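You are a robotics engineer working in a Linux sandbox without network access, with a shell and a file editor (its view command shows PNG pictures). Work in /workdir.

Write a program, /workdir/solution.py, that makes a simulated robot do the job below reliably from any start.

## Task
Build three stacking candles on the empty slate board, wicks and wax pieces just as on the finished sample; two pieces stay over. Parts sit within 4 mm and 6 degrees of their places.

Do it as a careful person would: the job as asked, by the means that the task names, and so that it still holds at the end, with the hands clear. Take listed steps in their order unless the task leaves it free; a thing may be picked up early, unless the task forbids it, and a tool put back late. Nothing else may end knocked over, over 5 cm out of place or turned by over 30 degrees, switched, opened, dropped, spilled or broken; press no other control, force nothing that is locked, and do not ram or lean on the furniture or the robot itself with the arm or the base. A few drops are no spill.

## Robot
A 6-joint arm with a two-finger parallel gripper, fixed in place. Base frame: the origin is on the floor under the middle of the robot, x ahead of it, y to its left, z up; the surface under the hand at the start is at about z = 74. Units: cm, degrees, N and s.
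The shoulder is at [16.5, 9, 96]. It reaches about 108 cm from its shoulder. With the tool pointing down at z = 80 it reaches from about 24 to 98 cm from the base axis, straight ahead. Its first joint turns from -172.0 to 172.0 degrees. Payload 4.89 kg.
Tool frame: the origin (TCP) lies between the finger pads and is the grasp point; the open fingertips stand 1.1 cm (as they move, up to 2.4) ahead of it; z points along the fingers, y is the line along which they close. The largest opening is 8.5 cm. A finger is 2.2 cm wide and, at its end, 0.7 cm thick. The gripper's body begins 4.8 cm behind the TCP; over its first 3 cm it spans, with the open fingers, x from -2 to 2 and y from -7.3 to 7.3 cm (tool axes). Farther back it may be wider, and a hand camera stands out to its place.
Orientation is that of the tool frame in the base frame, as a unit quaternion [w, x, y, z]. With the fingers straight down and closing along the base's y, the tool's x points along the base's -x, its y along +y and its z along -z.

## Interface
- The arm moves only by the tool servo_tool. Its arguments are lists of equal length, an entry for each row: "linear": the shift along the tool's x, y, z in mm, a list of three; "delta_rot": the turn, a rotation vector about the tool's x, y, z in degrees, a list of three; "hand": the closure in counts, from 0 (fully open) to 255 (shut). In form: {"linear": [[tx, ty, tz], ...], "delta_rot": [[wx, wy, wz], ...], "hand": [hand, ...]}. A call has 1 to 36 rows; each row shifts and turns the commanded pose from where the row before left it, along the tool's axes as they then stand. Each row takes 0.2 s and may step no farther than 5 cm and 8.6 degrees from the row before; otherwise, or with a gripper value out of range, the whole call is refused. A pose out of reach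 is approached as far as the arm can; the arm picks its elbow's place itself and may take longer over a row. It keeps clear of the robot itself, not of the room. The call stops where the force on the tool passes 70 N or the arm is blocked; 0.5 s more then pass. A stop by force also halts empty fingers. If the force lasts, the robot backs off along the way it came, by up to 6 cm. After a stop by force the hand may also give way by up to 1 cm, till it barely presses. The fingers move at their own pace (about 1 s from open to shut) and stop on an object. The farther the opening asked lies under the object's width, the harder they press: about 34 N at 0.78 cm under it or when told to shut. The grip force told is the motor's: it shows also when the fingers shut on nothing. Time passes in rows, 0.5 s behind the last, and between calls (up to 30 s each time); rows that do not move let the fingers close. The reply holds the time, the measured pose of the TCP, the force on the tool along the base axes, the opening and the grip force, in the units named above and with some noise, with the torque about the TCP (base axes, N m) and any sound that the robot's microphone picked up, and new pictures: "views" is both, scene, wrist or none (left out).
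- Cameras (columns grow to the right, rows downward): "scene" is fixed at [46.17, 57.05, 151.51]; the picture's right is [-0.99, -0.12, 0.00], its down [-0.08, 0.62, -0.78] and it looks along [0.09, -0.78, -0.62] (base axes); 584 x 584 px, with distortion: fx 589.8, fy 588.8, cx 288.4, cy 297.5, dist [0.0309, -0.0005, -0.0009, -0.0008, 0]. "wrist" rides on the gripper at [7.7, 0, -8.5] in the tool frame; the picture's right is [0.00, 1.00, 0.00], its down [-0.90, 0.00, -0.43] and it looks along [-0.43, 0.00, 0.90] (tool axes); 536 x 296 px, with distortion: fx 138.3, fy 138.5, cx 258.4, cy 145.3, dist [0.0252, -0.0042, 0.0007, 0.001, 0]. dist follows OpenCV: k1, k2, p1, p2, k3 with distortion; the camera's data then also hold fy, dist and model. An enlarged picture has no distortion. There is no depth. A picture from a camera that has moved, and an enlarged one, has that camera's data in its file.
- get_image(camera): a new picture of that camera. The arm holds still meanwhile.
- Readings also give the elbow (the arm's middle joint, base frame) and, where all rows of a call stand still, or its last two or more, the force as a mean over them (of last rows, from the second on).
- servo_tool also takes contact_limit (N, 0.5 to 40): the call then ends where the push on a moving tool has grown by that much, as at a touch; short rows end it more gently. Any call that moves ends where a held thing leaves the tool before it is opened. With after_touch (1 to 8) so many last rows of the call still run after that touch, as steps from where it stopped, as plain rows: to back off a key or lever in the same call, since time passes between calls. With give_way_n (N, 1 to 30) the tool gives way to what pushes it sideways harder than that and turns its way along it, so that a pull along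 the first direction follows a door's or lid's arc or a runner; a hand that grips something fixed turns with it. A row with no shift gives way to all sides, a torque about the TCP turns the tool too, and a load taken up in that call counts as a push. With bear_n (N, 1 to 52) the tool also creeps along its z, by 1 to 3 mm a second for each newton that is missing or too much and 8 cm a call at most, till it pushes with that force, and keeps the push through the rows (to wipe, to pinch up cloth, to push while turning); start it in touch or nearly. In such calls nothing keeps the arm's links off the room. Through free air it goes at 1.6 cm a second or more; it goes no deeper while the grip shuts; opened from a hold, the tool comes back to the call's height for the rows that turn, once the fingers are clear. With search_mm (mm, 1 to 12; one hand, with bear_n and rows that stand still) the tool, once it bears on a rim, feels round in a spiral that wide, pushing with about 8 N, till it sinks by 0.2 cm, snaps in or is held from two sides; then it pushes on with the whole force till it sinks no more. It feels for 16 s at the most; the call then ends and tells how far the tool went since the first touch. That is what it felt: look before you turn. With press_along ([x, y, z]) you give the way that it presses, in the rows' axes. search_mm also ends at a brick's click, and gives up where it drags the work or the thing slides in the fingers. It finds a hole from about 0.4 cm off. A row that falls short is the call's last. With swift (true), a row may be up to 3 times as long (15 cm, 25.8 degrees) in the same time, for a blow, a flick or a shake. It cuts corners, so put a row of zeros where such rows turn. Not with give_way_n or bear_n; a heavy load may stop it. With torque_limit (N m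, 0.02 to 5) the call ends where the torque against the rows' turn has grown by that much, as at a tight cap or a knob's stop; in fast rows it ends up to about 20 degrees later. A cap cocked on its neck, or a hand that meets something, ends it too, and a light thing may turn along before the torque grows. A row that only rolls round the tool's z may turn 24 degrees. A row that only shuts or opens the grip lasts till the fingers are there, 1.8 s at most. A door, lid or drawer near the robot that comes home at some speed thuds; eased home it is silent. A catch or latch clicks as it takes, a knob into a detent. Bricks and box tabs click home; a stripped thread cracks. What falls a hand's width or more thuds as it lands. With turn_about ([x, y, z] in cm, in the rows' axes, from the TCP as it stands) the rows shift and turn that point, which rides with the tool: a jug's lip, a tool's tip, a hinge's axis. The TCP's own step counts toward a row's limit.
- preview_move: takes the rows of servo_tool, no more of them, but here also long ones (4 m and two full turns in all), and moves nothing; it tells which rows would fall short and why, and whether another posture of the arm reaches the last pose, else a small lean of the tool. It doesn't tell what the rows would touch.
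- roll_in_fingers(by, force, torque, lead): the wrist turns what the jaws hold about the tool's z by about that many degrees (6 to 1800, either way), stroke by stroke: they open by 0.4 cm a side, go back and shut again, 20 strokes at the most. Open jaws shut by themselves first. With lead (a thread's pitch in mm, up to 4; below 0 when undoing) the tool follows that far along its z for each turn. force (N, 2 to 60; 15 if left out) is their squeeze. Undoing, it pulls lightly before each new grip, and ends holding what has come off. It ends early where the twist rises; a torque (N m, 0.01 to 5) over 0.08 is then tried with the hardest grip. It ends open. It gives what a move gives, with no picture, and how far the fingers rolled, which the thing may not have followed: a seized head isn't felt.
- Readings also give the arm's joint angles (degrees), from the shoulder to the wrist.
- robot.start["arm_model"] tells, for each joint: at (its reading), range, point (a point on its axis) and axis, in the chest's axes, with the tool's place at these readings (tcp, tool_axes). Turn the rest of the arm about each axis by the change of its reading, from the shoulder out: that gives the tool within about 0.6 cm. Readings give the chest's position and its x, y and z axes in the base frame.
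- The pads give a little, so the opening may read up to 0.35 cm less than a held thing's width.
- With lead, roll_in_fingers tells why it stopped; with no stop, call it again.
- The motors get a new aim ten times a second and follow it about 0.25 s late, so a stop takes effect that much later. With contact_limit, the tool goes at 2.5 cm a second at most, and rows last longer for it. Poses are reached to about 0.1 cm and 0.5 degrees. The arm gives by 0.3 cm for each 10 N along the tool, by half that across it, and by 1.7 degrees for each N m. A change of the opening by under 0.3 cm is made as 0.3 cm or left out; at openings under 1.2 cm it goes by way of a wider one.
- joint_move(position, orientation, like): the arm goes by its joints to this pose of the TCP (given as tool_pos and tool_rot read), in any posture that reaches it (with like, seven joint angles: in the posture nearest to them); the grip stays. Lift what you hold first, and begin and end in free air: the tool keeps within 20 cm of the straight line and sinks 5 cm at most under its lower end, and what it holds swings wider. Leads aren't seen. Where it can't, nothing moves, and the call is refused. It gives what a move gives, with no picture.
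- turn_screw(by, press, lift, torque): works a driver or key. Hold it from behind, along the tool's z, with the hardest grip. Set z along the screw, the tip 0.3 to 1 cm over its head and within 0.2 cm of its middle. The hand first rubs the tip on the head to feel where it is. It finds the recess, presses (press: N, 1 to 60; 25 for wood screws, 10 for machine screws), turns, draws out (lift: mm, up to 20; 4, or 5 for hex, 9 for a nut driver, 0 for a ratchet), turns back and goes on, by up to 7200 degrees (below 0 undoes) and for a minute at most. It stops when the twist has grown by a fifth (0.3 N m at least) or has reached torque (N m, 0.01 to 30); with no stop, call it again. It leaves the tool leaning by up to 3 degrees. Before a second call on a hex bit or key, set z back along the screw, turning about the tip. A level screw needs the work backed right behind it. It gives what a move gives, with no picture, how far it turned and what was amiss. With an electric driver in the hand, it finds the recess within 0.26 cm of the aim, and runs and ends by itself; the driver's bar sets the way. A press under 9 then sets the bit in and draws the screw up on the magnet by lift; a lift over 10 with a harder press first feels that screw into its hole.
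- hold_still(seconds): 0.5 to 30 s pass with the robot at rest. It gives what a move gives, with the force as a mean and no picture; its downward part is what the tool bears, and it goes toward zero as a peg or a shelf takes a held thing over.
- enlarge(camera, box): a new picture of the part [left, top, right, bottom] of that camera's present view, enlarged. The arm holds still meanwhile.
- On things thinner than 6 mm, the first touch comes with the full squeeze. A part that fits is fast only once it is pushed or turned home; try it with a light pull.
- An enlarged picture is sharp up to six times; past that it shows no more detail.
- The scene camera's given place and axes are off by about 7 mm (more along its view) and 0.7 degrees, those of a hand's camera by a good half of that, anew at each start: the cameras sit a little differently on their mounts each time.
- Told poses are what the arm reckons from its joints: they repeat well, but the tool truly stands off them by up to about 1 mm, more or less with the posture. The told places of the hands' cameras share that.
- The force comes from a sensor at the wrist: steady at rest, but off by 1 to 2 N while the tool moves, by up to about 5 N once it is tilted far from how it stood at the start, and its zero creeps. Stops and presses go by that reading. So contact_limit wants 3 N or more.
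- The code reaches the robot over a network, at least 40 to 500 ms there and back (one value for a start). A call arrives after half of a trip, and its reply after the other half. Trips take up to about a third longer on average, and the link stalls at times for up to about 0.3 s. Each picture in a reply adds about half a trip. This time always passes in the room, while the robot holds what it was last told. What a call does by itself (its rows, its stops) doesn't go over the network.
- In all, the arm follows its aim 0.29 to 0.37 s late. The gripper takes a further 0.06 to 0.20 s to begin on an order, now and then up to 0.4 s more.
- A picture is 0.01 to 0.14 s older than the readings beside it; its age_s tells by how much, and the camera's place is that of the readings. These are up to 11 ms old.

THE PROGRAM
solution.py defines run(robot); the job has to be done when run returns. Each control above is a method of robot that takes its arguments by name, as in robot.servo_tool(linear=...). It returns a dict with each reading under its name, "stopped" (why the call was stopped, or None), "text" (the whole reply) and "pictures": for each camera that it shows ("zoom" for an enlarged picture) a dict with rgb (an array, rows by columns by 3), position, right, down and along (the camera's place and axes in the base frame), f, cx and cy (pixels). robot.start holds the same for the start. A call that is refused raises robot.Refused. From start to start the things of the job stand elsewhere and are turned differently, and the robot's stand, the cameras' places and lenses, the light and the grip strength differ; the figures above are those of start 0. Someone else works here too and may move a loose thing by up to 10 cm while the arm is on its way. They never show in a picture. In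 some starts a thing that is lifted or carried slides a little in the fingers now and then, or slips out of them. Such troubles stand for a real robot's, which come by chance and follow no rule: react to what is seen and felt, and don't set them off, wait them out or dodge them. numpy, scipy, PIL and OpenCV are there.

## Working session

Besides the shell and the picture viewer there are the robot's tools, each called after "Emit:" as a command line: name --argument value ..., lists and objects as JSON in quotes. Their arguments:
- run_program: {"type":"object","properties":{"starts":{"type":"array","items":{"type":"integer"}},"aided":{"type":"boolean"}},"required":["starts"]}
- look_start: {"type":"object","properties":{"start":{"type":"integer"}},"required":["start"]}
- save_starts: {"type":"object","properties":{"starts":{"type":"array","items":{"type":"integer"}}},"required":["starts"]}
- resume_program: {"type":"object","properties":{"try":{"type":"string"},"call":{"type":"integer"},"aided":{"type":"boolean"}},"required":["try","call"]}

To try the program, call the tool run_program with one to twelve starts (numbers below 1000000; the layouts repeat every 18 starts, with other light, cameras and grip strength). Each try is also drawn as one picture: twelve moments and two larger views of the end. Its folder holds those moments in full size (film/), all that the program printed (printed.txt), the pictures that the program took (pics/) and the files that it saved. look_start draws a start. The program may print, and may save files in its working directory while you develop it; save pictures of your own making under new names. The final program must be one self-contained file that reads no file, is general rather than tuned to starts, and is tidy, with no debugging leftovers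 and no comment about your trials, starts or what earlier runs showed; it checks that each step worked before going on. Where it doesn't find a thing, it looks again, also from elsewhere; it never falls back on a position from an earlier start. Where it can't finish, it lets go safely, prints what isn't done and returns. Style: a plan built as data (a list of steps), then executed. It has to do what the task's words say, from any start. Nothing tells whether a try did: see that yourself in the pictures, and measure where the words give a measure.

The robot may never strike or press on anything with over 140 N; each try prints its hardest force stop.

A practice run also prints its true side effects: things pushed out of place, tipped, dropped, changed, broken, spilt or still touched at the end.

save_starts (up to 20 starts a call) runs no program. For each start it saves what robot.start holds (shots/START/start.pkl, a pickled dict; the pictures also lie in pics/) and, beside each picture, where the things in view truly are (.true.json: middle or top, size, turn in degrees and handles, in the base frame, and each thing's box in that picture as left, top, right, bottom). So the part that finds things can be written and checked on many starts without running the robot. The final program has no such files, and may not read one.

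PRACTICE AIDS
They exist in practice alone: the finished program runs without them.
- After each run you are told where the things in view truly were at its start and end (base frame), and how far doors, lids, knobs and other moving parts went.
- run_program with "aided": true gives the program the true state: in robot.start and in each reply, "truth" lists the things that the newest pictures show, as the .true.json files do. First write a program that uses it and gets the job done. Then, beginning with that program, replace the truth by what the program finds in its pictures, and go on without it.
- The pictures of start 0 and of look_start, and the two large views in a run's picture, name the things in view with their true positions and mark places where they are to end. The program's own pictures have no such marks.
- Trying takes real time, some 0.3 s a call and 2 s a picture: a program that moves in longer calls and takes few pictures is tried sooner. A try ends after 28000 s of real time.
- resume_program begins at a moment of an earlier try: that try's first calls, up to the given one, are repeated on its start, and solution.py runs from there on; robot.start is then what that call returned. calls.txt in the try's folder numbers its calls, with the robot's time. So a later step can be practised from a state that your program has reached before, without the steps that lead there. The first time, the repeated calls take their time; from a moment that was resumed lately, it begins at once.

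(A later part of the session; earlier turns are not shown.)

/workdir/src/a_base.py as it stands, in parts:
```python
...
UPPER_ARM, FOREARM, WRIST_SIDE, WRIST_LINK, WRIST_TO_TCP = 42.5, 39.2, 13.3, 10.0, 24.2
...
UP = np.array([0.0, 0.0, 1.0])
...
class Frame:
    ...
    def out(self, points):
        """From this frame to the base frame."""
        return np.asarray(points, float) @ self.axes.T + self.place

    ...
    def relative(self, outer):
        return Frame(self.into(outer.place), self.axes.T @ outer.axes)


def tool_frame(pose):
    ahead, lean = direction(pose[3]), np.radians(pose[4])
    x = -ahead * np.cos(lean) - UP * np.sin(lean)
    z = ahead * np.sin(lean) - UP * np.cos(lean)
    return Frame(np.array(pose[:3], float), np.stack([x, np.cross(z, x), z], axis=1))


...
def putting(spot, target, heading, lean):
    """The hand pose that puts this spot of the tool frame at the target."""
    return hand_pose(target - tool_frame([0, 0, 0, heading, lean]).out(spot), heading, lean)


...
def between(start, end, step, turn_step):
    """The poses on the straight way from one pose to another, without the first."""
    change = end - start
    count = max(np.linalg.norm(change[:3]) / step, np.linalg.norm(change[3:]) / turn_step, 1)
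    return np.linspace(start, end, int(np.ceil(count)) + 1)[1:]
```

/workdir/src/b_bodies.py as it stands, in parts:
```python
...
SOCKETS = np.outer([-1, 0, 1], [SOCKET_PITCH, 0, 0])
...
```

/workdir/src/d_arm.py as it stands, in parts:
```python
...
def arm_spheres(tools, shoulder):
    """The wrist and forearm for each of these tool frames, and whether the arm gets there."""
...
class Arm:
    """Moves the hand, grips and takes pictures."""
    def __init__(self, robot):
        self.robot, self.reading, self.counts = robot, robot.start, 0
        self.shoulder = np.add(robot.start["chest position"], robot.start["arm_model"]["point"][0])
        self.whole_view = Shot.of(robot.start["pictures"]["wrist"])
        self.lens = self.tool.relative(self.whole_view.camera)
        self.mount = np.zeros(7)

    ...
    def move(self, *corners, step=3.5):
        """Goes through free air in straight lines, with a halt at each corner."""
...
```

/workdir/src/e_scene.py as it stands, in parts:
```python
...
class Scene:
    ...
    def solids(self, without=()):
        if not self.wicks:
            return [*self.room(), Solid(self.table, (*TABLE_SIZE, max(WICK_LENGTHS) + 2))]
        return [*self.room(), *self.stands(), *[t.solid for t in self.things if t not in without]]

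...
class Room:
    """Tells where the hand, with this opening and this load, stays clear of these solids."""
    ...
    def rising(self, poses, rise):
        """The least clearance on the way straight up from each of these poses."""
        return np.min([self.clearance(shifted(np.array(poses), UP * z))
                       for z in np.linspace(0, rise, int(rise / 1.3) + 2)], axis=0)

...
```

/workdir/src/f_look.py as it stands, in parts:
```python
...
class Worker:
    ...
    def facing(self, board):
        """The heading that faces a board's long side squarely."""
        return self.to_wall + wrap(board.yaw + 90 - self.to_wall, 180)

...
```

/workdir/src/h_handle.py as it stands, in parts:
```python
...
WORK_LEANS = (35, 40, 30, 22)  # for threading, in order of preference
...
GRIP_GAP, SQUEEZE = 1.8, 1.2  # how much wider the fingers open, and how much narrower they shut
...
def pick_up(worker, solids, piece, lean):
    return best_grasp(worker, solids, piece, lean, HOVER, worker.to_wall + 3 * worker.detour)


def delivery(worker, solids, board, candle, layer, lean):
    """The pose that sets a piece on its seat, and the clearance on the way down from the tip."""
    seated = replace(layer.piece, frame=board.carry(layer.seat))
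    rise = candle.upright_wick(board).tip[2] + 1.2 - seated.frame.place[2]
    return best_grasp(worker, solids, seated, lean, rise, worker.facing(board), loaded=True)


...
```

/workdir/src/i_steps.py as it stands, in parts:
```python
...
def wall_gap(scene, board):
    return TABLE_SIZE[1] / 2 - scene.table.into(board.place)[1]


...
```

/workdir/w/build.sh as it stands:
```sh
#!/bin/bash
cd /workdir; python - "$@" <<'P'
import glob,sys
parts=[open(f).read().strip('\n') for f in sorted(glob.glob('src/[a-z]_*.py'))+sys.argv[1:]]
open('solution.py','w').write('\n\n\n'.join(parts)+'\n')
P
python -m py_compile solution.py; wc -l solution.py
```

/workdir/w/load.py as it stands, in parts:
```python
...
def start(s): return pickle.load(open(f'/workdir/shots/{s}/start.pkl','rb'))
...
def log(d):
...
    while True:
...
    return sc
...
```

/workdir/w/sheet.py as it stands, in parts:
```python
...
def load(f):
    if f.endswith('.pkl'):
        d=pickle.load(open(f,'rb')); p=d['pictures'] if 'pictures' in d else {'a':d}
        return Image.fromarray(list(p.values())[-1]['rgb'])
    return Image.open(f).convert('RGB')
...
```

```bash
def thread(worker, candle, layer):
    scene, piece = worker.scene, layer.piece
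    if piece in scene.loose:
        pose = working_grasp(worker, scene.solids([piece]), scene.board, candle, layer)
        if pose is None:
            move_aside(worker, piece, [])
            pose = working_grasp(worker, scene.solids([piece]), scene.board, candle, layer)
        if pose is None:
            raise Failed("there is no room for the hand")
        take_piece(worker, piece, pose)
    if worker.held is piece:
        slip_on(worker, candle, layer)
    off, turned = check_layer(worker, candle, layer)
    print(f"  {off:.2f} cm, {turned:.1f} deg")
P
cat > src/j_plan.py <<'P'
# ------------------------------------------------------------------------------------ the plan

DETOURS = (0, 0, 14, -14, 24, -24)  # one for each attempt at a step
MAX_DRAW = 4.2


@dataclass
class Step:
    title: str
    action: Callable
    arguments: tuple = ()


SURVEY = [Step("find the boards and the rack", find_stands),
          Step("find the wicks", find_wicks),
          Step("find the wax pieces", find_pieces),
          Step("read the sample", read_sample)]


def working_place(worker):
    """The nearest place for the board at which every piece passes the window sill on its way."""
    scene = worker.scene
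    for way in (0, *np.linspace(1.2, MAX_DRAW, 6)):
        board = Frame(scene.board.place - direction(worker.facing(scene.board)) * way, scene.board.axes)
        if all(delivery(worker, scene.room(), board, candle, layer, WORK_LEANS[0])[0] > 1.1
               for candle in scene.candles for layer in candle.layers):
            break
    return board


def cramped_pieces(worker, board):
    """The pieces that, when their turn comes, could not be taken in a way fit for threading."""
    scene = replace(worker.scene, board=board, candles=[], loose=list(worker.scene.loose),
                    wicks=[candle.upright_wick(board) for candle in worker.scene.candles])
    cramped = []
    for candle in worker.scene.candles:
        for layer in candle.layers:
            scene.loose.remove(layer.piece)
            if working_grasp(worker, scene.solids(), board, candle, layer) is None:
                cramped.append(layer.piece)
            scene.loose.append(replace(layer.piece, frame=board.carry(layer.seat)))
    return cramped


def plan_job(worker):
    scene, board, steps = worker.scene, working_place(worker), []
    if apart(board.place, scene.board.place) > 0:
        steps.append(Step("draw the board out from the sill", draw_board, (wall_gap(scene, board),)))
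    candles = [Solid.post(board.carry(Frame(candle.socket)), SAUCER_RADIUS, candle.wick.length)
               for candle in scene.candles]
    steps += [Step(f"move a {piece.shape.name} to a free place", move_aside, (piece, candles))
              for piece in cramped_pieces(worker, board)]
    steps += [Step(f"stand the wick of candle {candle.number}", stand_wick, (candle,))
              for candle in sorted(scene.candles, key=lambda c: scene.table.into(c.wick.frame.place)[1])]
    steps += [Step(f"put the {layer.shape.name}, piece {k}, on candle {candle.number}", thread,
                   (candle, layer))
              for candle in scene.candles for k, layer in enumerate(candle.layers, 1)]
    return steps


def recover(worker):
    """Looks over the table anew after a failure."""
    if worker.held and not is_holding(worker):
        worker.held = None
    if worker.scene.loose:
        find_pieces(worker)


def execute(worker, steps):
    """Carries out the steps, and gives those that are left when one fails for good."""
    for done, step in enumerate(steps):
        for attempt, detour in enumerate(DETOURS):
            worker.detour = detour
            try:
                if attempt:
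                    recover(worker)
                step.action(worker, *step.arguments)
                break
            except (Failed, worker.arm.robot.Refused) as trouble:
                print(f"Trouble with '{step.title}': {trouble}.")
        else:
            return steps[done:]
    return []


def withdraw(worker):
    worker.face(worker.scene.table.place, (1.5, 0, 36), worker.to_wall, 0)


def run(robot):
    worker = Worker(robot)
    left = execute(worker, SURVEY) or execute(worker, plan_job(worker))
    withdraw(worker)
    print("\n".join(f"Not done: {step.title}." for step in left) or "The three candles are built.")
P
cat > w/rec.py <<'P'
import pickle, os, time, traceback, sys
np.set_printoptions(precision=2,suppress=True,linewidth=200)
_snap=Arm.snap; _log=[]; _notes=[]; _W=[]; TAG=['']; _calls=[0]
def _note(*a):
    _notes.append(' '.join(str(x) for x in a)); open('notes.txt','a').write(_notes[-1]+'\n')
def _names(n=2):
    f=sys._getframe(n); names=[]
    while f and len(names)<6:
        if f.f_code.co_name[0] not in '<_': names.append(f.f_code.co_name)
        f=f.f_back
    return names
def _F(f): return None if f is None else (f.place.copy(),f.axes.copy())
def _state(w):
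    sc=w.scene
    return dict(table=_F(sc.table),board=_F(sc.board),sample=_F(sc.sample),rack=_F(sc.rack),wicks=[(x.length,_F(x.frame)) for x in sc.wicks],
      pieces=[(p.shape.name,p.colour,_F(p.frame),p in sc.loose) for p in (sc.kit or sc.loose)],hold=_F(w.hold) if w.held else None,
      held=None if not w.held else (sc.kit.index(w.held) if w.held in sc.kit else w.held.length),mount=w.arm.mount.copy(),shoulder=w.arm.shoulder,
      candles=[(c.wick.length,[(sc.kit.index(l.piece),_F(l.seat),l.placed) for l in c.layers]) for c in sc.candles])
class _Robot:
    def __init__(s,r): s.r=r; s.start=r.start; s.Refused=r.Refused; s.last=None
    def __getattr__(s,n):
        def f(**k):
            _calls[0]+=1; s.last=getattr(s.r,n)(**k); r=s.last
            if r.get('stopped') or r.get('sound') or 'thud' in r.get('text',''): _note('  #%d'%_calls[0],_names()[:4],'STOP',str(r.get('stopped'))[:110],r.get('tool_pos'),r.get('ft_force'),r.get('width'),[l for l in r['text'].split('\n') if 'thud' in l or 'sound' in l])
            return r
        return f
def _rec(self,target,radius):
    shot=_snap(self,target,radius); r=self.robot.last
    _log.append(dict(n=len(_log),call=_calls[0],tag=TAG[0],by=_names(),jpg=cv2.imencode('.png',r['pictures']['zoom']['rgb'])[1],cam=_F(shot.camera),focal=shot.focal,centre=shot.centre,hidden=np.packbits(shot.hidden,axis=None),tool=_F(self.tool),opening=self.opening,target=np.array(target),radius=radius,truth=r.get('truth'),clock=self.reading['clock'],state=_state(_W[0])))
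    pickle.dump(_log[-1],open('log.pkl','ab')); _log[-1]=None
    return shot
Arm.snap=_rec
_init=Worker.__init__
def _i(self,robot): _W.append(self); _init(self,_Robot(robot))
Worker.__init__=_i
def _wrap(name,show):
    g=globals()[name]
    def f(*a,**k):
        r=g(*a,**k); by=_names()
        t=show(by,r,*a,**k)
        if t is not None: _note('   ',name,by[0],'pic',len(_log)-1,t)
        return r
    globals()[name]=f
_QUIET=('identify','find_wicks','shows_tip','track_stands','locate','fit_wick')
_wrap('edge_support',lambda by,r,*a: None if by[0] in _QUIET else '%s %.2f'%(getattr(a[1],'name',type(a[1]).__name__),r))
def _d(f,g): return '%s rot %s'%(g.place-f.place,Rotation.from_matrix(g.axes@f.axes.T).as_rotvec(degrees=True).round(1))
_wrap('align',lambda by,r,sh,m,f,*a,**k: None if by[0] in _QUIET else '%s %s'%(getattr(m,'name',type(m).__name__),_d(f,r[0])))
_wrap('locate',lambda by,r,sh,m,f,*a,**k: None if 'identify' in by or 'track_stands' in by else '%s %s'%(getattr(m,'name',type(m).__name__),_d(f,r)))
_wrap('lower',lambda by,r,*a,**k:'short %.2f'%r)
_wrap('close_on',lambda by,r,w,t:'width %.2f pose %s'%(w.arm.opening,w.arm.pose))
_execute=execute
def execute(worker,steps):
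    def tag(step):
        def act(w,*a):
            TAG[0]=step.title; _note('#%d'%_calls[0],'t=%.0f'%w.arm.reading['clock'],step.title)
            try: step.action(w,*a)
            except Failed as e: _note('  FAILED',e,[f.name for f in traceback.extract_tb(e.__traceback__)][1:]); raise
        return replace(step,action=act)
    return _execute(worker,[tag(s) for s in steps])
P
python - <<'P'
s=open('/workdir/w/load.py').read()
a=s.index('def log(d)')
s=s[:a]+'''def log(d):
    d=glob.glob(f'/workdir/runs/{d}')[0]; f=open(d+'/log.pkl','rb'); out=[]
    while True:
        try: out.append(pickle.load(f))
        except EOFError: return out
def shot_of(e):
    rgb=cv2.imdecode(e['jpg'],1); _r=cv2.GaussianBlur(rgb.astype(np.float32),(0,0),.7)
    return Shot(_r,tones_of(_r),Frame(*e['cam']),e['focal'],e['centre'],np.unpackbits(e['hidden'])[:rgb.shape[0]*rgb.shape[1]].reshape(rgb.shape[:2]))
def scene_at(e):
    S=e['state']; F=lambda x: x and Frame(*x)
    sc=Scene(F(S['table']),F(S['board']),F(S['sample']),F(S['rack']),[Wick(l,F(f)) for l,f in S['wicks']])
    sc.kit=[Piece(SHAPES[n],c,F(f)) for n,c,f,_ in S['pieces']]; sc.loose=[p for p,x in zip(sc.kit,S['pieces']) if x[3]]
    sc.candles=[Candle(k+1,[w for w in sc.wicks if w.length==l][0],[Layer(sc.kit[i].shape,sc.kit[i].colour,F(f),sc.kit[i],pl) for i,f,pl in ls]) for k,(l,ls) in enumerate(S['candles'])]
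    return sc
def worker_at(e):
    w=Worker.__new__(Worker); w.scene=scene_at(e); w.detour=0; w.held=None; w.hold=None; w.arm=_R(); w.arm.shoulder=e['state']['shoulder']; w.arm.opening=e['opening']; return w
def tr(e): return {t['name']:t for t in (e['truth'] or [])}
'''
open('/workdir/w/load.py','w').write(s)
P
w/build.sh w/rec.py; python -m pyflakes solution.py 2>&1 | head
```

```text
1846 solution.py
python3.13: No module named pyflakes
```

Emit:
run_program --starts '[0,16]' --aided true

```text
start 0: the program ran to its end; ended at 897 s after 605 calls; force stops 0; side effects: none; picture: runs/013_start0/film.png
truly, at the start (base frame, cm): slate candle board middle [49.7, -37.0, 75.2], turned -135.0 degrees; short wooden wick middle [62.1, -23.0, 81.9], turned -135.0 degrees; blue wax disc middle [46.6, -58.1, 74.8], turned 48.0 degrees; cream wax cube middle [46.9, -24.2, 75.7], turned -67.0 degrees; red ribbed wax drum middle [65.2, -0.3, 75.4], turned -90.0 degrees; yellow wax cone middle [13.9, -51.8, 75.8], turned -16.0 degrees; long wooden wick middle [65.8, -26.0, 84.7], turned -135.0 degrees; green wax cube middle [58.7, -8.1, 75.7], turned 177.0 degrees; cream wax ball middle [22.0, -54.6, 75.9], turned -156.0 degrees; yellow ribbed wax drum middle [55.7, -45.9, 75.4], turned 55.0 degrees; blue wax cube middle [79.1, -4.4, 75.7], turned -138.0 degrees; pink wax ball middle [64.0, -38.1, 75.9], turned 101.0 degrees; medium wooden wick middle [58.6, -19.5, 83.2], turned -135.0 degrees; purple ribbed wax drum middle [30.5, -42.5, 75.4], turned 4.0 degrees; yellow wax disc middle [91.0, -13.3, 74.8], turned -7.0 degrees; green wax ball middle [78.7, -20.4, 75.9], turned 77.0 degrees
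truly, at the end (base frame, cm): slate candle board middle [49.7, -37.0, 75.2], turned -135.0 degrees; short wooden wick middle [56.0, -30.0, 81.9], turned -127.0 degrees; blue wax disc middle [56.3, -30.2, 77.2], turned 4.0 degrees; cream wax cube middle [75.5, -13.0, 75.7], turned 60.0 degrees; red ribbed wax drum middle [65.2, -0.3, 75.4], turned -90.0 degrees; yellow wax cone middle [13.9, -51.8, 75.8], turned -16.0 degrees; long wooden wick middle [50.4, -37.1, 84.8], turned -135.0 degrees; green wax cube middle [58.7, -8.1, 75.7], turned 177.0 degrees; cream wax ball middle [22.0, -54.6, 75.9], turned -156.0 degrees; yellow ribbed wax drum middle [21.2, -44.9, 75.4], turned 59.0 degrees; blue wax cube middle [79.1, -4.4, 75.7], turned -138.0 degrees; pink wax ball middle [50.5, -15.7, 75.9], turned 101.0 degrees; medium wooden wick middle [43.0, -43.7, 83.2], turned -135.0 degrees; purple ribbed wax drum middle [30.5, -42.5, 75.4], turned 4.0 degrees; yellow wax disc middle [91.0, -13.3, 74.8], turned -7.0 degrees; green wax ball middle [78.7, -20.4, 75.9], turned 77.0 degrees
Trouble with 'read the sample': the hand did not arrive (it fell short).
Trouble with 'read the sample': the hand did not arrive (it fell short).
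Trouble with 'read the sample': the hand did not arrive (it fell short).
  0.01 cm, 0.0 deg
Trouble with 'put the cube, piece 2, on candle 1': there is no room for the hand.
Trouble with 'put the cube, piece 2, on candle 1': there is no room for the hand.
Trouble with 'put the cube, piece 2, on candle 1': there is no room for the hand.
Trouble with 'put the cube, piece 2, on candle 1': there is no room for the hand.
Trouble with 'put the cube, piece 2, on candle 1': there is no room for the hand.
Trouble with 'put the cube, piece 2, on candle 1': there is no room for the hand.
Not done: put the cube, piece 2, on candle 1.
Not done: put the drum, piece 3, on candle 1.
Not done: put the cone, piece 4, on candle 1.
Not done: put the cube, piece 1, on candle 2.
Not done: put the ball, piece 2, on candle 2.
Not done: put the drum, piece 3, on candle 2.
Not done: put the cube, piece 4, on candle 2.
Not done: put the ball, piece 5, on candle 2.
Not done: put the drum, piece 1, on candle 3.
Not done: put the disc, piece 2, on candle 3.
Not done: put the ball, piece 3, on candle 3.
Not done: put the hexagon, piece 4, on candle 3.
Not done: put the cone, piece 5, on candle 3.

start 16: the program ran to its end; ended at 1422 s after 726 calls; force stops 0; side effects: none; picture: runs/013_start16/film.png
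truly, at the start (base frame, cm): slate candle board middle [70.4, -50.5, 75.2], turned 38.0 degrees; short wooden wick middle [80.9, -30.9, 81.9], turned -132.0 degrees; blue wax disc middle [51.8, -49.1, 74.8], turned 62.0 degrees; cream wax cube middle [66.0, -21.3, 75.7], turned -98.0 degrees; red ribbed wax drum middle [93.1, -31.7, 75.4], turned -125.0 degrees; yellow wax cone middle [33.0, -54.7, 75.8], turned -106.0 degrees; long wooden wick middle [84.7, -33.7, 84.7], turned -132.0 degrees; green wax cube middle [59.5, -26.9, 75.7], turned -162.0 degrees; cream wax ball middle [25.0, -64.0, 75.9], turned -129.0 degrees; yellow ribbed wax drum middle [48.0, -38.9, 75.4], turned -117.0 degrees; blue wax cube middle [87.4, -3.9, 75.7], turned 129.0 degrees; pink wax ball middle [56.5, -42.5, 75.9], turned -176.0 degrees; medium wooden wick middle [77.3, -27.6, 83.2], turned -132.0 degrees; purple ribbed wax drum middle [47.5, -58.4, 75.4], turned -129.0 degrees; yellow wax disc middle [94.4, -21.9, 74.8], turned -113.0 degrees; green wax ball middle [80.3, -9.5, 75.9], turned 45.0 degrees
truly, at the end (base frame, cm): slate candle board middle [68.4, -48.1, 75.2], turned 37.0 degrees; blue wax disc middle [60.8, -53.8, 77.2], turned 24.0 degrees; cream wax cube middle [61.0, -53.9, 79.7], turned -98.0 degrees; red ribbed wax drum middle [60.9, -53.9, 82.8], turned -113.0 degrees; yellow wax cone middle [60.9, -53.8, 86.0], turned -114.0 degrees; green wax cube middle [68.5, -48.1, 78.1], turned 173.0 degrees; cream wax ball middle [68.5, -48.1, 81.7], turned -137.0 degrees; yellow ribbed wax drum middle [68.5, -48.1, 85.0], turned -113.0 degrees; blue wax cube middle [68.5, -48.1, 88.1], turned 83.0 degrees; pink wax ball middle [68.5, -48.1, 91.7], turned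 -169.0 degrees; medium wooden wick middle [76.4, -42.2, 83.2], turned -138.0 degrees; purple ribbed wax drum middle [47.2, -59.1, 75.4], turned -120.0 degrees; yellow wax disc middle [94.4, -21.9, 74.8], turned -113.0 degrees; green wax ball middle [80.3, -9.5, 75.9], turned 45.0 degrees; cream wax hexagon middle [35.7, -66.6, 75.1], turned -44.0 degrees; red wax cone middle [42.6, -51.3, 75.8], turned -42.0 degrees
Trouble with 'draw the board out from the sill': the board is still too near to the wall.
Trouble with 'draw the board out from the sill': the board is still too near to the wall.
Trouble with 'draw the board out from the sill': the board is still too near to the wall.
  0.06 cm, 0.0 deg
  0.16 cm, 0.1 deg
  0.17 cm, 0.2 deg
  0.08 cm, 0.0 deg
  0.12 cm, 0.5 deg
  0.09 cm, 0.0 deg
  0.16 cm, 0.1 deg
  0.08 cm, 0.3 deg
  0.14 cm, 0.0 deg
Trouble with 'put the drum, piece 1, on candle 3': there is no room for the hand.
Trouble with 'put the drum, piece 1, on candle 3': there is no room for the hand.
Trouble with 'put the drum, piece 1, on candle 3': there is no room for the hand.
Trouble with 'put the drum, piece 1, on candle 3': there is no room for the hand.
Trouble with 'put the drum, piece 1, on candle 3': there is no room for the hand.
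Trouble with 'put the drum, piece 1, on candle 3': there is no room for the hand.
Not done: put the drum, piece 1, on candle 3.
Not done: put the disc, piece 2, on candle 3.
Not done: put the ball, piece 3, on candle 3.
Not done: put the hexagon, piece 4, on candle 3.
Not done: put the cone, piece 5, on candle 3.
```

```bash
cd /workdir; wc -l src/*; grep -v "read_turns\|^    locate read" runs/013_start16/notes.txt | cut -c1-190 | sed -n 1,130p
```

```text
  150 src/a_base.py
  152 src/b_bodies.py
  336 src/c_vision.py
  145 src/d_arm.py
  228 src/e_scene.py
  203 src/f_look.py
   86 src/g_sample.py
  177 src/h_handle.py
  198 src/i_steps.py
   94 src/j_plan.py
 1769 total
#0 t=0 find the boards and the rack
    align find_stands pic 4 Lines [0.13 0.08 0.  ] rot [0.  0.  0.2]
    edge_support find_stands pic 4 Lines 0.76
    align find_stands pic 4 Lines [ 0.82 -0.21  0.  ] rot [ 0.   0.  -0.2]
    locate find_board pic 4 Lines [ 0.41 -0.11  0.  ] rot [0.  0.  0.8]
    locate find_rack pic 4 Lines [0.44 0.32 0.  ] rot [0.  0.  1.2]
    align calibrate pic 11 Lines [ 0.04  0.1  -0.08] rot [0.  0.  0.1]
    edge_support calibrate pic 11 Lines 0.76
#25 t=45 find the wicks
    locate find_wicks pic 19 Lines [0.02 0.17 0.  ] rot [0. 0. 0.]
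#35 t=54 find the wax pieces
#83 t=106 read the sample
    locate view_sample pic 58 Lines [-0.14  0.27  0.  ] rot [ 0.   0.  -0.6]
#121 t=192 draw the board out from the sill
  #125 ['follow', 'feel', 'draw_board', 'act'] STOP stopped in row 16: the force on the tool changed by as much as was asked; the commanded pose now lies on the r [72.77, -53.68, 77.41] [1.1
    locate draw_board pic 77 Lines [ 0.31 -0.45  0.  ] rot [ 0.  0. -0.]
    edge_support draw_board pic 77 Lines 0.82
  FAILED the board is still too near to the wall ['draw_board']
#150 t=258 draw the board out from the sill
    locate draw_board pic 88 Lines [ 0.28 -0.41  0.  ] rot [ 0.   0.  -0.2]
    edge_support draw_board pic 88 Lines 0.83
  FAILED the board is still too near to the wall ['draw_board']
#179 t=322 draw the board out from the sill
    locate draw_board pic 99 Lines [ 0.15 -0.19  0.  ] rot [ 0.   0.  -0.2]
    edge_support draw_board pic 99 Lines 0.81
  FAILED the board is still too near to the wall ['draw_board']
#208 t=385 draw the board out from the sill
    locate draw_board pic 110 Lines [ 0.09 -0.11  0.  ] rot [ 0.  0. -0.]
    edge_support draw_board pic 110 Lines 0.81
#217 t=410 stand the wick of candle 3
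    align take_wick pic 111 Stick [-0.03 -0.03  0.  ] rot [-0.1  0.1  0. ]
    edge_support take_wick pic 111 Stick 0.78
    close_on take_wick pic 111 width 0.60 pose [ 76.66 -26.89  81.19 -45.15  34.81]
    align insert_wick pic 112 Stick [ 0.03  0.02 -0.01] rot [ 0.1 -0.1  0. ]
    align insert_wick pic 112 Lines [0.   0.01 0.  ] rot [0. 0. 0.]
    edge_support insert_wick pic 112 Lines 0.66
    align inspect pic 116 Lines [-0.04  0.13  0.  ] rot [ 0.   0.  -0.1]
    edge_support inspect pic 116 Lines 0.62
    align inspect pic 116 Stick [-0.    0.    0.01] rot [0. 0. 0.]
    edge_support inspect pic 116 Stick 0.84
#243 t=459 stand the wick of candle 1
    align take_wick pic 117 Stick [0.01 0.01 0.  ] rot [-0.2  0.2 -0. ]
    edge_support take_wick pic 117 Stick 0.85
    close_on take_wick pic 117 width 0.60 pose [ 80.39 -30.22  81.2  -44.71  35.21]
    align insert_wick pic 118 Stick [ 0.02  0.   -0.06] rot [ 0.  -0.1  0. ]
    align insert_wick pic 118 Lines [ 0.02 -0.04  0.  ] rot [0. 0. 0.]
    edge_support insert_wick pic 118 Lines 0.63
    align inspect pic 122 Lines [-0.08  0.1   0.  ] rot [ 0.   0.  -0.1]
    edge_support inspect pic 122 Lines 0.63
    align inspect pic 122 Stick [-0.01  0.01  0.04] rot [ 0.1  0.  -0. ]
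    edge_support inspect pic 122 Stick 0.84
#267 t=505 stand the wick of candle 2
    align take_wick pic 123 Stick [0. 0. 0.] rot [-0.1  0.1  0. ]
    edge_support take_wick pic 123 Stick 0.90
    close_on take_wick pic 123 width 0.60 pose [ 83.95 -33.4   81.17 -44.71  35.07]
    align insert_wick pic 124 Stick [ 0.03  0.02 -0.09] rot [ 0. -0.  0.]
    align insert_wick pic 124 Lines [-0.   -0.02  0.  ] rot [0. 0. 0.]
    edge_support insert_wick pic 124 Lines 0.74
    align inspect pic 128 Lines [-0.06  0.07  0.  ] rot [0. 0. 0.]
    edge_support inspect pic 128 Lines 0.69
    align inspect pic 128 Stick [0.   0.01 0.  ] rot [ 0.1 -0.   0. ]
    edge_support inspect pic 128 Stick 0.78
#290 t=549 put the disc, piece 1, on candle 1
    locate take_piece pic 129 disc [ 0.   -0.01  0.  ] rot [0. 0. 0.]
    edge_support take_piece pic 129 disc 0.75
    align take_piece pic 130 disc [ 0.01  0.   -0.  ] rot [0. 0. 0.]
    edge_support take_piece pic 130 disc 0.75
    close_on take_piece pic 130 width 5.24 pose [ 51.15 -49.02  76.55 -15.02  34.73]
    align check_hold pic 131 disc [ 0.02 -0.02  0.  ] rot [-0.1 -0.1  0. ]
    edge_support check_hold pic 131 disc 0.83
    lower slip_on pic 131 short 0.24
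    align inspect pic 135 Lines [-0.05  0.02  0.  ] rot [0.  0.  0.6]
    edge_support inspect pic 135 Lines 0.53
    align inspect pic 135 Stick [-0.01  0.01  0.02] rot [0.1 0.  0. ]
    edge_support inspect pic 135 Stick 0.83
    locate check_layer pic 135 disc [-0.06 -0.    0.  ] rot [0. 0. 0.]
    edge_support check_layer pic 135 disc 0.72
#318 t=605 put the cube, piece 2, on candle 1
    locate take_piece pic 136 cube [-0.06 -0.01  0.  ] rot [0. 0. 0.]
    edge_support take_piece pic 136 cube 0.83
    align take_piece pic 137 cube [-0.02  0.05  0.05] rot [ 0.   0.  -0.3]
    edge_support take_piece pic 137 cube 0.68
    close_on take_piece pic 137 width 3.47 pose [ 65.49 -20.76  76.76 -52.77  35.2 ]
    align check_hold pic 138 cube [ 0.01 -0.   -0.02] rot [-0.2 -0.2  0.3]
    edge_support check_hold pic 138 cube 0.80
  #338 ['follow', 'feel', 'lower', 'f'] STOP stopped in row 9: the force on the tool changed by as much as was asked; the commanded pose now lies on the ro [60.51, -53.27, 80.77] [0.7, 0.2, 
    lower slip_on pic 138 short 0.27
    align inspect pic 142 Lines [-0.07  0.05  0.  ] rot [0.  0.  0.3]
    edge_support inspect pic 142 Lines 0.56
    align inspect pic 142 Stick [ 0.   -0.01  0.05] rot [-0. -0. -0.]
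    edge_support inspect pic 142 Stick 0.87
    locate check_layer pic 142 cube [ 0.11 -0.12  0.  ] rot [ 0.   0.  -0.1]
    edge_support check_layer pic 142 cube 0.73
#346 t=660 put the drum, piece 3, on candle 1
    locate take_piece pic 143 drum [ 0.01 -0.05  0.  ] rot [0.  0.  0.2]
    edge_support take_piece pic 143 drum 0.77
    align take_piece pic 144 drum [-0.01 -0.    0.01] rot [ 0.   0.  -0.3]
    edge_support take_piece pic 144 drum 0.71
    close_on take_piece pic 144 width 4.07 pose [ 92.62 -31.16  76.68 -49.4   35.01]
    align check_hold pic 145 drum [-0.02  0.02  0.03] rot [-1.2 -1.5  0.2]
    edge_support check_hold pic 145 drum 0.75
  #362 ['follow', 'feel', 'lower', 'f'] STOP stopped in row 8: the force on the tool changed by as much as was asked; the commanded pose now lies on the ro [60.37, -53.55, 84.16] [0.6, 0.5, 
    lower slip_on pic 145 short 0.34
    align inspect pic 149 Lines [-0.1   0.09  0.  ] rot [ 0.  0. -0.]
    edge_support inspect pic 149 Lines 0.64
    align inspect pic 149 Stick [ 0.02 -0.01  0.03] rot [-0.  -0.1  0. ]
    edge_support inspect pic 149 Stick 0.85
    locate check_layer pic 149 drum [ 0.06 -0.16  0.  ] rot [ 0.   0.  -0.2]
    edge_support check_layer pic 149 drum 0.56
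#370 t=711 put the cone, piece 4, on candle 1
    locate take_piece pic 150 cone [0.02 0.   0.  ] rot [0. 0. 0.]
    edge_support take_piece pic 150 cone 0.92
    align take_piece pic 151 cone [-0.01  0.02  0.02] rot [0. 0. 0.]
    edge_support take_piece pic 151 cone 0.79
    close_on take_piece pic 151 width 4.39 pose [ 32.6  -54.17  76.66 -44.94  35.41]
    align check_hold pic 152 cone [ 0.05 -0.04  0.01] rot [-0.5 -0.4 -0. ]
    edge_support check_hold pic 152 cone 0.82
    lower slip_on pic 152 short 0.27
    align inspect pic 156 Lines [-0.1   0.06  0.  ] rot [ 0.   0.  -0.1]
    edge_support inspect pic 156 Lines 0.63
    align inspect pic 156 Stick [-0.  0.  0.] rot [-0. -0. -0.]
    edge_support inspect pic 156 Stick 0.73
    locate check_layer pic 156 cone [ 0.02 -0.07  0.  ] rot [0. 0. 0.]
    edge_support check_layer pic 156 cone 0.63
#398 t=764 put the cube, piece 1, on candle 2
    locate take_piece pic 157 cube [ 0.01 -0.02  0.  ] rot [ 0.  0. -0.]
    edge_support take_piece pic 157 cube 0.78
    align take_piece pic 158 cube [-0.03  0.01  0.02] rot [0. 0. 0.]
    edge_support take_piece pic 158 cube 0.72
    close_on take_piece pic 158 width 3.47 pose [ 58.75 -26.55  76.65 -27.14  39.89]
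```

View /workdir/runs/013_start16/film.png

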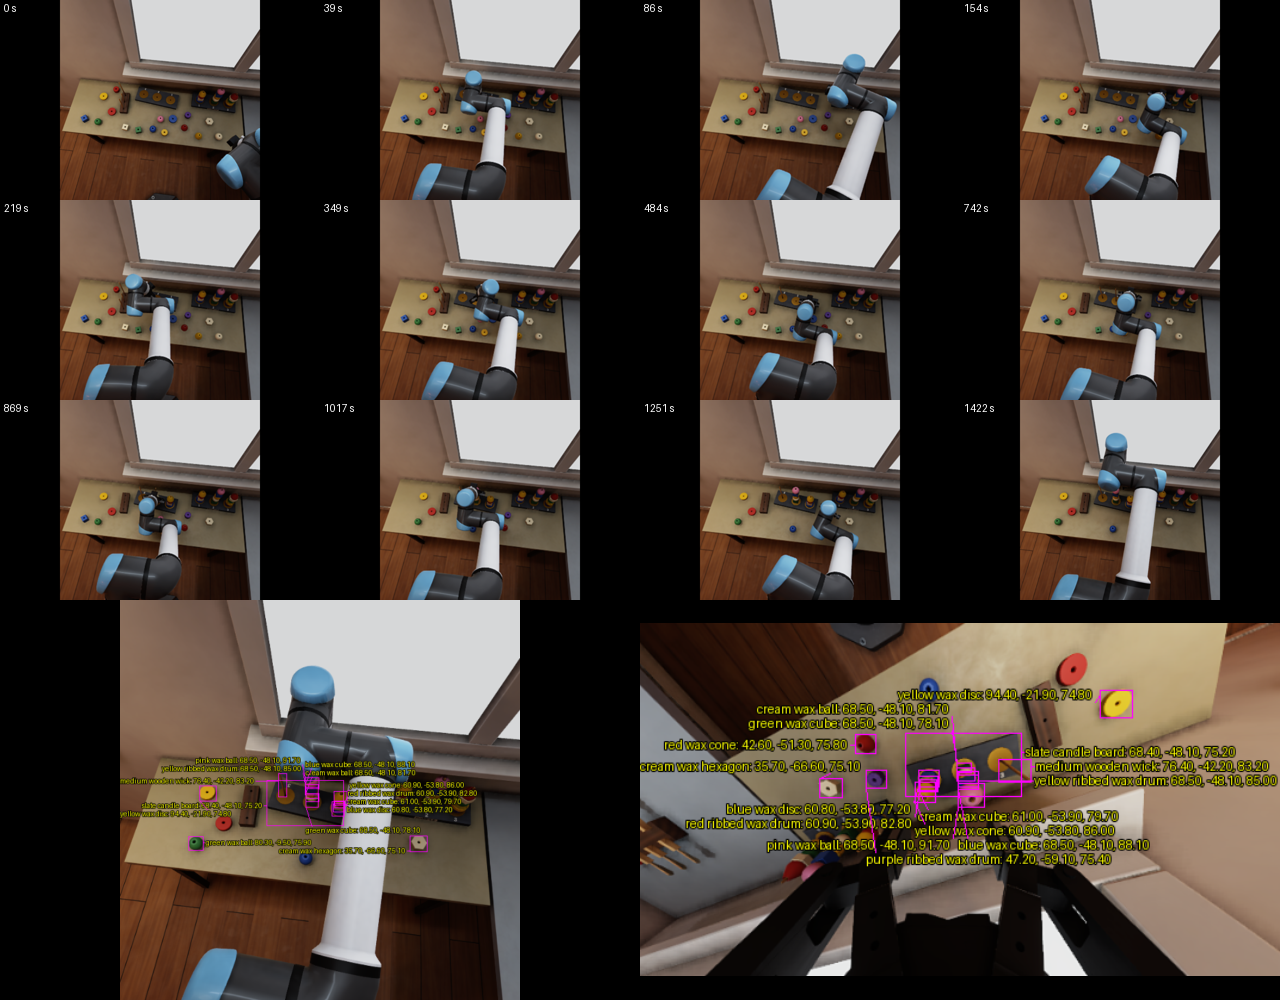

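```bash
cd /workdir && grep -n "STOP" runs/013_start16/notes.txt | cut -c1-60,170-260; sed -n 121,128p runs/013_start16/calls.txt | cut -c1-260; grep -n "FAILED\|STOP" runs/013_start0/notes.txt | cut -c1-250 | head -20
cat > w/t.py <<'P'
exec(open('w/load.py').read())
L=log('013_start16')
for k in (75,76,78,87,89,98,109,111):
    e=L[k]; t=tr(e).get('slate candle board'); sc=scene_at(e); print(k,e['by'][0],t and (t['centre'],t['yaw']),sc.board.place,round(wall_gap(sc,sc.board),2))
for run,cn,ln in (('013_start16',2,0),('013_start0',0,1)):
    e=log(run)[-1]; w=worker_at(e); sc=w.scene; c=sc.candles[cn]; l=c.layers[ln]; so=sc.solids([l.piece])
    for lean in WORK_LEANS: print(lean,pick_up(w,so,l.piece,lean),delivery(w,so,sc.board,c,l,lean))
    g,p=delivery(w,so,sc.board,c,l,35)
    for i,s in enumerate(so):
        r=Room([s],w.arm.shoulder,l.shape.width+GRIP_GAP); v=r.rising([p],8)[0]
        if v<1.5 and s.top>78.5: print(i,s.size,s.frame.place,v)
P
python w/t.py
```

```text
22:  #125 ['follow', 'feel', 'draw_board', 'act'] STOP stopp.77, -53.68, 77.41] [1.1, 0.7, -0.1] 8.51 []
93:  #338 ['follow', 'feel', 'lower', 'f'] STOP stopped in r3.27, 80.77] [0.7, 0.2, 0.9] 3.47 []
109:  #362 ['follow', 'feel', 'lower', 'f'] STOP stopped in 53.55, 84.16] [0.6, 0.5, 0.6] 4.07 []
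140:  #418 ['follow', 'feel', 'lower', 'f'] STOP stopped in 47.49, 79.05] [1.3, 0.1, 1.0] 3.47 []
156:  #445 ['follow', 'feel', 'lower', 'f'] STOP stopped in 7.6, 82.68] [1.4, -0.2, 1.2] 4.32 []
172:  #468 ['follow', 'feel', 'lower', 'f'] STOP stopped in 47.71, 86.22] [1.3, 0.7, 1.1] 4.05 []
218:  #541 ['follow', 'feel', 'lower', 'f'] STOP stopped in 58.96, 76.73] [1.0, 0.8, 0.8] 4.05 []
229:  #577 ['follow', 'feel', 'lower', 'f'] STOP stopped in 58.89, 76.77] [1.0, -0.2, 0.8] 4.05 []
250:  #655 ['follow', 'feel', 'lower', 'f'] STOP stopped in 58.98, 76.7] [1.3, 0.4, 1.1] 4.05 []
261:  #688 ['follow', 'feel', 'lower', 'f'] STOP stopped in 58.95, 76.74] [1.0, -0.1, 0.5] 4.05 []
272:  #723 ['follow', 'feel', 'lower', 'f'] STOP stopped in 58.87, 76.77] [1.5, 0.2, 0.8] 4.05 []
121 192.6 s enlarge
122 197.1 s servo_tool
123 202.3 s servo_tool
124 205.1 s servo_tool
125 209.2 s servo_tool
126 211.8 s servo_tool
127 215.4 s servo_tool
128 215.8 s enlarge
14:  FAILED the hand did not arrive (it fell short) ['read_sample', 'view_sample', 'face', 'travel', 'move']
17:  FAILED the hand did not arrive (it fell short) ['read_sample', 'view_sample', 'face', 'travel', 'move']
20:  FAILED the hand did not arrive (it fell short) ['read_sample', 'view_sample', 'face', 'travel', 'move']
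38:  #313 ['follow', 'feel', 'lower', 'f'] STOP stopped in row 6: the force on the tool changed by as much as was asked; the commanded pose now lies on the ro [20.92, -44.54, 76.75] [-0.4, 0.5, 0.7] 4.07 []
48:  #331 ['follow', 'feel', 'lower', 'f'] STOP stopped in row 8: the force on the tool changed by as much as was asked; the commanded pose now lies on the ro [50.08, -15.23, 76.98] [-0.8, 0.3, 0.1] 4.31 []
68:  #375 ['follow', 'feel', 'insert_wick', 'stand_wick'] STOP stopped in row 12: the force on the tool changed by as much as was asked; the commanded pose now lies on the r [55.72, -29.62, 82.48] [-0.4, 0.0, -0.6] 0.59 []
92:  #426 ['follow', 'feel', 'lower', 'f'] STOP stopped in row 7: the force on the tool changed by as much as was asked; the commanded pose now lies on the ro [56.27, -29.55, 78.96] [0.1, -0.4, 0.1] 5.39 []
109:  FAILED there is no room for the hand ['thread']
118:  #479 ['follow', 'feel', 'lower', 'f'] STOP stopped in row 9: the force on the tool changed by as much as was asked; the commanded pose now lies on the ro [75.41, -12.5, 76.94] [0.3, 0.1, 0.6] 3.43 []
120:  FAILED there is no room for the hand ['thread']
129:  #505 ['follow', 'feel', 'lower', 'f'] STOP stopped in row 7: the force on the tool changed by as much as was asked; the commanded pose now lies on the ro [75.47, -12.49, 76.97] [0.3, -0.6, 0.2] 3.48 []
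131:  FAILED there is no room for the hand ['thread']
141:  FAILED there is no room for the hand ['thread']
150:  #563 ['follow', 'feel', 'lower', 'f'] STOP stopped in row 7: the force on the tool changed by as much as was asked; the commanded pose now lies on the ro [75.44, -12.53, 76.94] [0.3, 0.4, 0.2] 3.48 []
152:  FAILED there is no room for the hand ['thread']
162:  FAILED there is no room for the hand ['thread']
75 read_turns ([70.4, -50.5, 75.2], 38.0) [ 70.37 -50.47  76.32] 9.69
76 draw_board ([69.4, -49.2, 75.2], 38.0) [ 70.37 -50.47  76.32] 9.69
78 overview ([69.4, -49.2, 75.2], 38.0) [ 69.38 -49.24  76.32] 11.26
87 draw_board ([68.8, -48.5, 75.2], 38.0) [ 69.38 -49.24  76.32] 11.26
89 overview ([68.8, -48.5, 75.2], 38.0) [ 68.78 -48.51  76.32] 12.2
98 draw_board ([68.5, -48.2, 75.2], 38.0) [ 68.78 -48.51  76.32] 12.2
109 draw_board ([68.4, -48.1, 75.2], 37.0) [ 68.53 -48.18  76.32] 12.61
111 snap ([68.4, -48.1, 75.2], 37.0) [ 68.43 -48.05  76.32] 12.77
35 (np.float64(3.0), array([ 46.79, -58.75,  81.76, -45.06,  35.  ])) (np.float64(0.11063742851926872), array([ 75.71, -41.63,  79.01, -67.54,  35.  ]))
40 (np.float64(3.0), array([ 46.73, -58.69,  81.71, -45.06,  40.  ])) (np.float64(0.11063742851926872), array([ 75.67, -41.55,  78.97, -67.54,  40.  ]))
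30 (np.float64(3.0), array([ 46.86, -58.81,  81.78, -45.06,  30.  ])) (np.float64(-0.04527006100886499), array([ 75.49, -41.9 ,  79.03, -37.54,  30.  ]))
22 (np.float64(3.0), array([ 46.96, -58.92,  81.78, -45.06,  22.  ])) (np.float64(-0.5832385422616431), array([ 75.61, -42.  ,  79.03, -37.54,  22.  ]))
11 (0.6, 0.6, 16.7) [ 75.96 -42.27  74.78] 0.8854854365326232
35 (np.float64(3.0), array([ 75.44, -12.1 ,  81.75, -75.49,  35.  ])) (np.float64(0.2619771128339997), array([ 55.73, -29.61,  80.7 , -44.94,  35.  ]))
40 (np.float64(3.0), array([ 75.42, -12.01,  81.71, -75.49,  40.  ])) (np.float64(0.2619771128339997), array([ 55.67, -29.55,  80.65, -44.94,  40.  ]))
30 (np.float64(3.0), array([ 75.47, -12.19,  81.81, -75.49,  30.  ])) (np.float64(0.2619771128339997), array([ 55.8 , -29.68,  80.76, -44.94,  30.  ]))
22 (np.float64(3.0), array([ 75.51, -12.35,  81.89, -75.49,  22.  ])) (np.float64(0.2619771128339997), array([ 55.91, -29.79,  80.84, -44.94,  22.  ]))
12 (0.6, 0.6, 14.1) [ 56.44 -30.19  74.86] 1.2871411764670426
```

```bash
cd /workdir && sed -n 11,23p runs/013_start0/notes.txt | cut -c1-150; sed -n 60,108p runs/013_start0/notes.txt | cut -c1-150 | grep -v "^    edge"
cat > w/t.py <<'P'
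exec(open('w/load.py').read())
L=log('013_start0')
for e in L:
    if 'view_sample' in e['by']:
        w=worker_at(e); sc=w.scene; print(e['n'],e['call'],e['tool'][0])
e=[e for e in L if 'view_sample' in e['by']][2]; w=worker_at(e); sc=w.scene
print(w.arm.shoulder)
for so in sc.sample.out(SOCKETS):
    p=putting(np.array([-7.7,0,9.9]),so+UP*9,w.facing(sc.sample),45); t=tool_frame(p); wr=t.place-WRIST_TO_TCP*t.axes[:,2]
    print(p,wr,np.hypot(*(wr-w.arm.shoulder)[:2]),arm_spheres([t],w.arm.shoulder)[1:])
print(json.dumps(start(0)['arm_model'])[:1500])
P
python w/t.py
```

```text
#35 t=46 find the wax pieces
#86 t=84 read the sample
    locate view_sample pic 61 Lines [-0.06  0.15  0.  ] rot [0. 0. 0.]
  FAILED the hand did not arrive (it fell short) ['read_sample', 'view_sample', 'face', 'travel', 'move']
#146 t=157 read the sample
    locate view_sample pic 105 Lines [ 0.02 -0.    0.  ] rot [0. 0. 0.]
  FAILED the hand did not arrive (it fell short) ['read_sample', 'view_sample', 'face', 'travel', 'move']
#204 t=231 read the sample
    locate view_sample pic 147 Lines [-0.03 -0.02  0.  ] rot [ 0.  0. -0.]
  FAILED the hand did not arrive (it fell short) ['read_sample', 'view_sample', 'face', 'travel', 'move']
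#260 t=296 read the sample
    locate view_sample pic 188 Lines [-0.02 -0.01  0.  ] rot [ 0.  0. -0.]
    locate read_turns pic 193 Stacked [ 0.16 -0.1   0.  ] rot [0. 0. 0.]
#357 t=472 stand the wick of candle 1
    align take_wick pic 218 Stick [0.01 0.01 0.  ] rot [-0.  0. -0.]
    close_on take_wick pic 218 width 0.59 pose [ 61.57 -22.4   81.18 -45.26  35.31]
    align insert_wick pic 219 Stick [ 0.03  0.01 -0.09] rot [-0.1  0.1 -0. ]
    align insert_wick pic 219 Lines [0.11 0.03 0.  ] rot [0. 0. 0.]
  #375 ['follow', 'feel', 'insert_wick', 'stand_wick'] STOP stopped in row 12: the force on the tool changed by as much as was asked; the commanded po
    align inspect pic 223 Lines [ 0.02 -0.05  0.  ] rot [0.  0.  0.1]
    align inspect pic 223 Stick [ 0.   -0.    0.06] rot [-0. -0. -0.]
#383 t=511 stand the wick of candle 2
    align take_wick pic 224 Stick [0.03 0.03 0.  ] rot [-0.  0. -0.]
    close_on take_wick pic 224 width 0.59 pose [ 65.   -25.75  81.17 -44.63  34.98]
    align insert_wick pic 225 Stick [ 0.02  0.01 -0.1 ] rot [-0.1  0.1 -0. ]
    align insert_wick pic 225 Lines [ 0.1  -0.01  0.  ] rot [0. 0. 0.]
    align inspect pic 229 Lines [0.08 0.01 0.  ] rot [ 0.  0. -0.]
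    align inspect pic 229 Stick [-0.01  0.01  0.04] rot [ 0.1  0.1 -0. ]
#409 t=553 put the disc, piece 1, on candle 1
    locate take_piece pic 230 disc [0.04 0.06 0.  ] rot [0. 0. 0.]
    align take_piece pic 231 disc [ 0.01 -0.   -0.  ] rot [0. 0. 0.]
    close_on take_piece pic 231 width 5.39 pose [ 46.24 -57.57  76.54 -45.34  35.15]
    align check_hold pic 232 disc [0.03 0.   0.  ] rot [0.3 0.  0. ]
  #426 ['follow', 'feel', 'lower', 'f'] STOP stopped in row 7: the force on the tool changed by as much as was asked; the commanded pose now lies on t
    lower slip_on pic 232 short 0.22
    align inspect pic 236 Lines [ 0.05 -0.01  0.  ] rot [0.  0.  0.1]
    align inspect pic 236 Stick [ 0.01 -0.01  0.06] rot [-0.1 -0.1  0. ]
    locate check_layer pic 236 disc [0.01 0.01 0.  ] rot [0. 0. 0.]
#434 t=599 put the cube, piece 2, on candle 1
    locate take_piece pic 237 cube [0.04 0.05 0.  ] rot [0. 0. 0.]
    align take_piece pic 238 cube [-0.02  0.02  0.05] rot [ 0.   0.  -0.2]
    close_on take_piece pic 238 width 3.43 pose [ 46.96 -24.2   77.04 -21.56   0.13]
    align check_hold pic 239 cube [0.03 0.01 0.05] rot [-0.2 -0.1  0.4]
    lower set_down pic 239 short 0.29
60 88 [ 21.33 -61.17  96.81]
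61 90 [ 18.39 -64.33  96.67]
62 92 [ 23.69 -53.31  86.92]
63 94 [ 17.22 -60.19  86.94]
104 148 [ 21.46 -61.12  96.65]
105 150 [ 18.24 -64.24  96.6 ]
106 152 [ 23.87 -53.26  86.97]
107 154 [ 17.18 -60.15  86.94]
146 206 [ 17.47 -66.32  96.63]
147 208 [ 19.65 -62.47  96.65]
148 210 [ 21.97 -55.77  86.92]
187 262 [ 23.3  -60.19  96.61]
188 264 [ 19.67 -62.5   96.65]
189 266 [ 26.14 -51.41  86.9 ]
190 268 [ 19.51 -58.3   86.93]
191 270 [ 12.86 -65.07  86.98]
[ 5.99  0.01 95.99]
[ 23.82 -53.31  86.96 -44.18  45.  ] [ 11.55 -41.39 104.07] 41.76666699853925 (array([ True]), array([-100.92]))
[ 17.2  -60.12  86.96 -44.18  45.  ] [  4.93 -48.2  104.07] 48.21997287012658 (array([ True]), array([-107.27]))
[ 10.58 -66.94  86.96 -44.18  45.  ] [ -1.69 -55.01 104.07] 55.55517163167278 (array([ True]), array([-111.8]))
{"at": [-49.42, 7.59, 0.0, 90.7, 98.27, 90.01, -49.45], "range": [[-170.0, 170.0], [-95.0, 112.0], [0.0, 0.0], [2.0, 164.0], [-66.0, 273.0], [-170.0, 170.0], [-175.0, 175.0]], "point": [[6.0, 0.0, 0.0], [16.48, 8.98, 0.0], [16.48, 8.98, 0.0], [10.18, -3.81, 42.13], [35.42, -33.27, 36.47], [45.06, -25.01, 36.47], [51.56, -32.6, 26.47]], "axis": [[0.0, 0.0, 1.0], [0.7595, 0.6505, 0.0], [0.0, 0.0, 0.0], [0.7595, 0.6505, 0.0], [-0.7595, -0.6505, 0.0], [-0.6505, 0.7595, 0.0003], [-0.0004, 0.0001, -1.0]], "slides": [false, false, false, false, false, false, false], "tcp": [51.56, -32.6, 12.26], "tool_axes": [[-1.0, -0.0005, 0.0004], [-0.0005, 1.0, 0.0001], [-0.0004, 0.0001, -1.0]]}
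```

```bash
cd /workdir && cat > w/x.py <<'P'
def run(robot):
    robot.start.setdefault("arm_model",{"point":[[6,0,0]]})
    a=Arm.__new__(Arm); a.robot=robot; a.reading=robot.hold_still(seconds=.5); a.counts=0
    print(a.pose,a.reading['joint angles'])
    def prev(goal):
        fr=[a.tool,*map(tool_frame,between(a.pose,goal,3.5,7))]; rows=[x.relative(y) for x,y in itertools.pairwise(fr)]
        print(goal,robot.preview_move(linear=[(10*r.place).tolist() for r in rows],delta_rot=[Rotation.from_matrix(r.axes).as_rotvec(degrees=True).tolist() for r in rows],hand=[0]*len(rows))['text'][:500])
    g=np.array([10.58,-66.94,86.96,-44.18,45.]); prev(g)
    try: a.move(g)
    except Failed as e: print(e)
    print(a.pose,a.reading['text'][-500:])
P
w/build.sh w/x.py
```

```text
1798 solution.py
```

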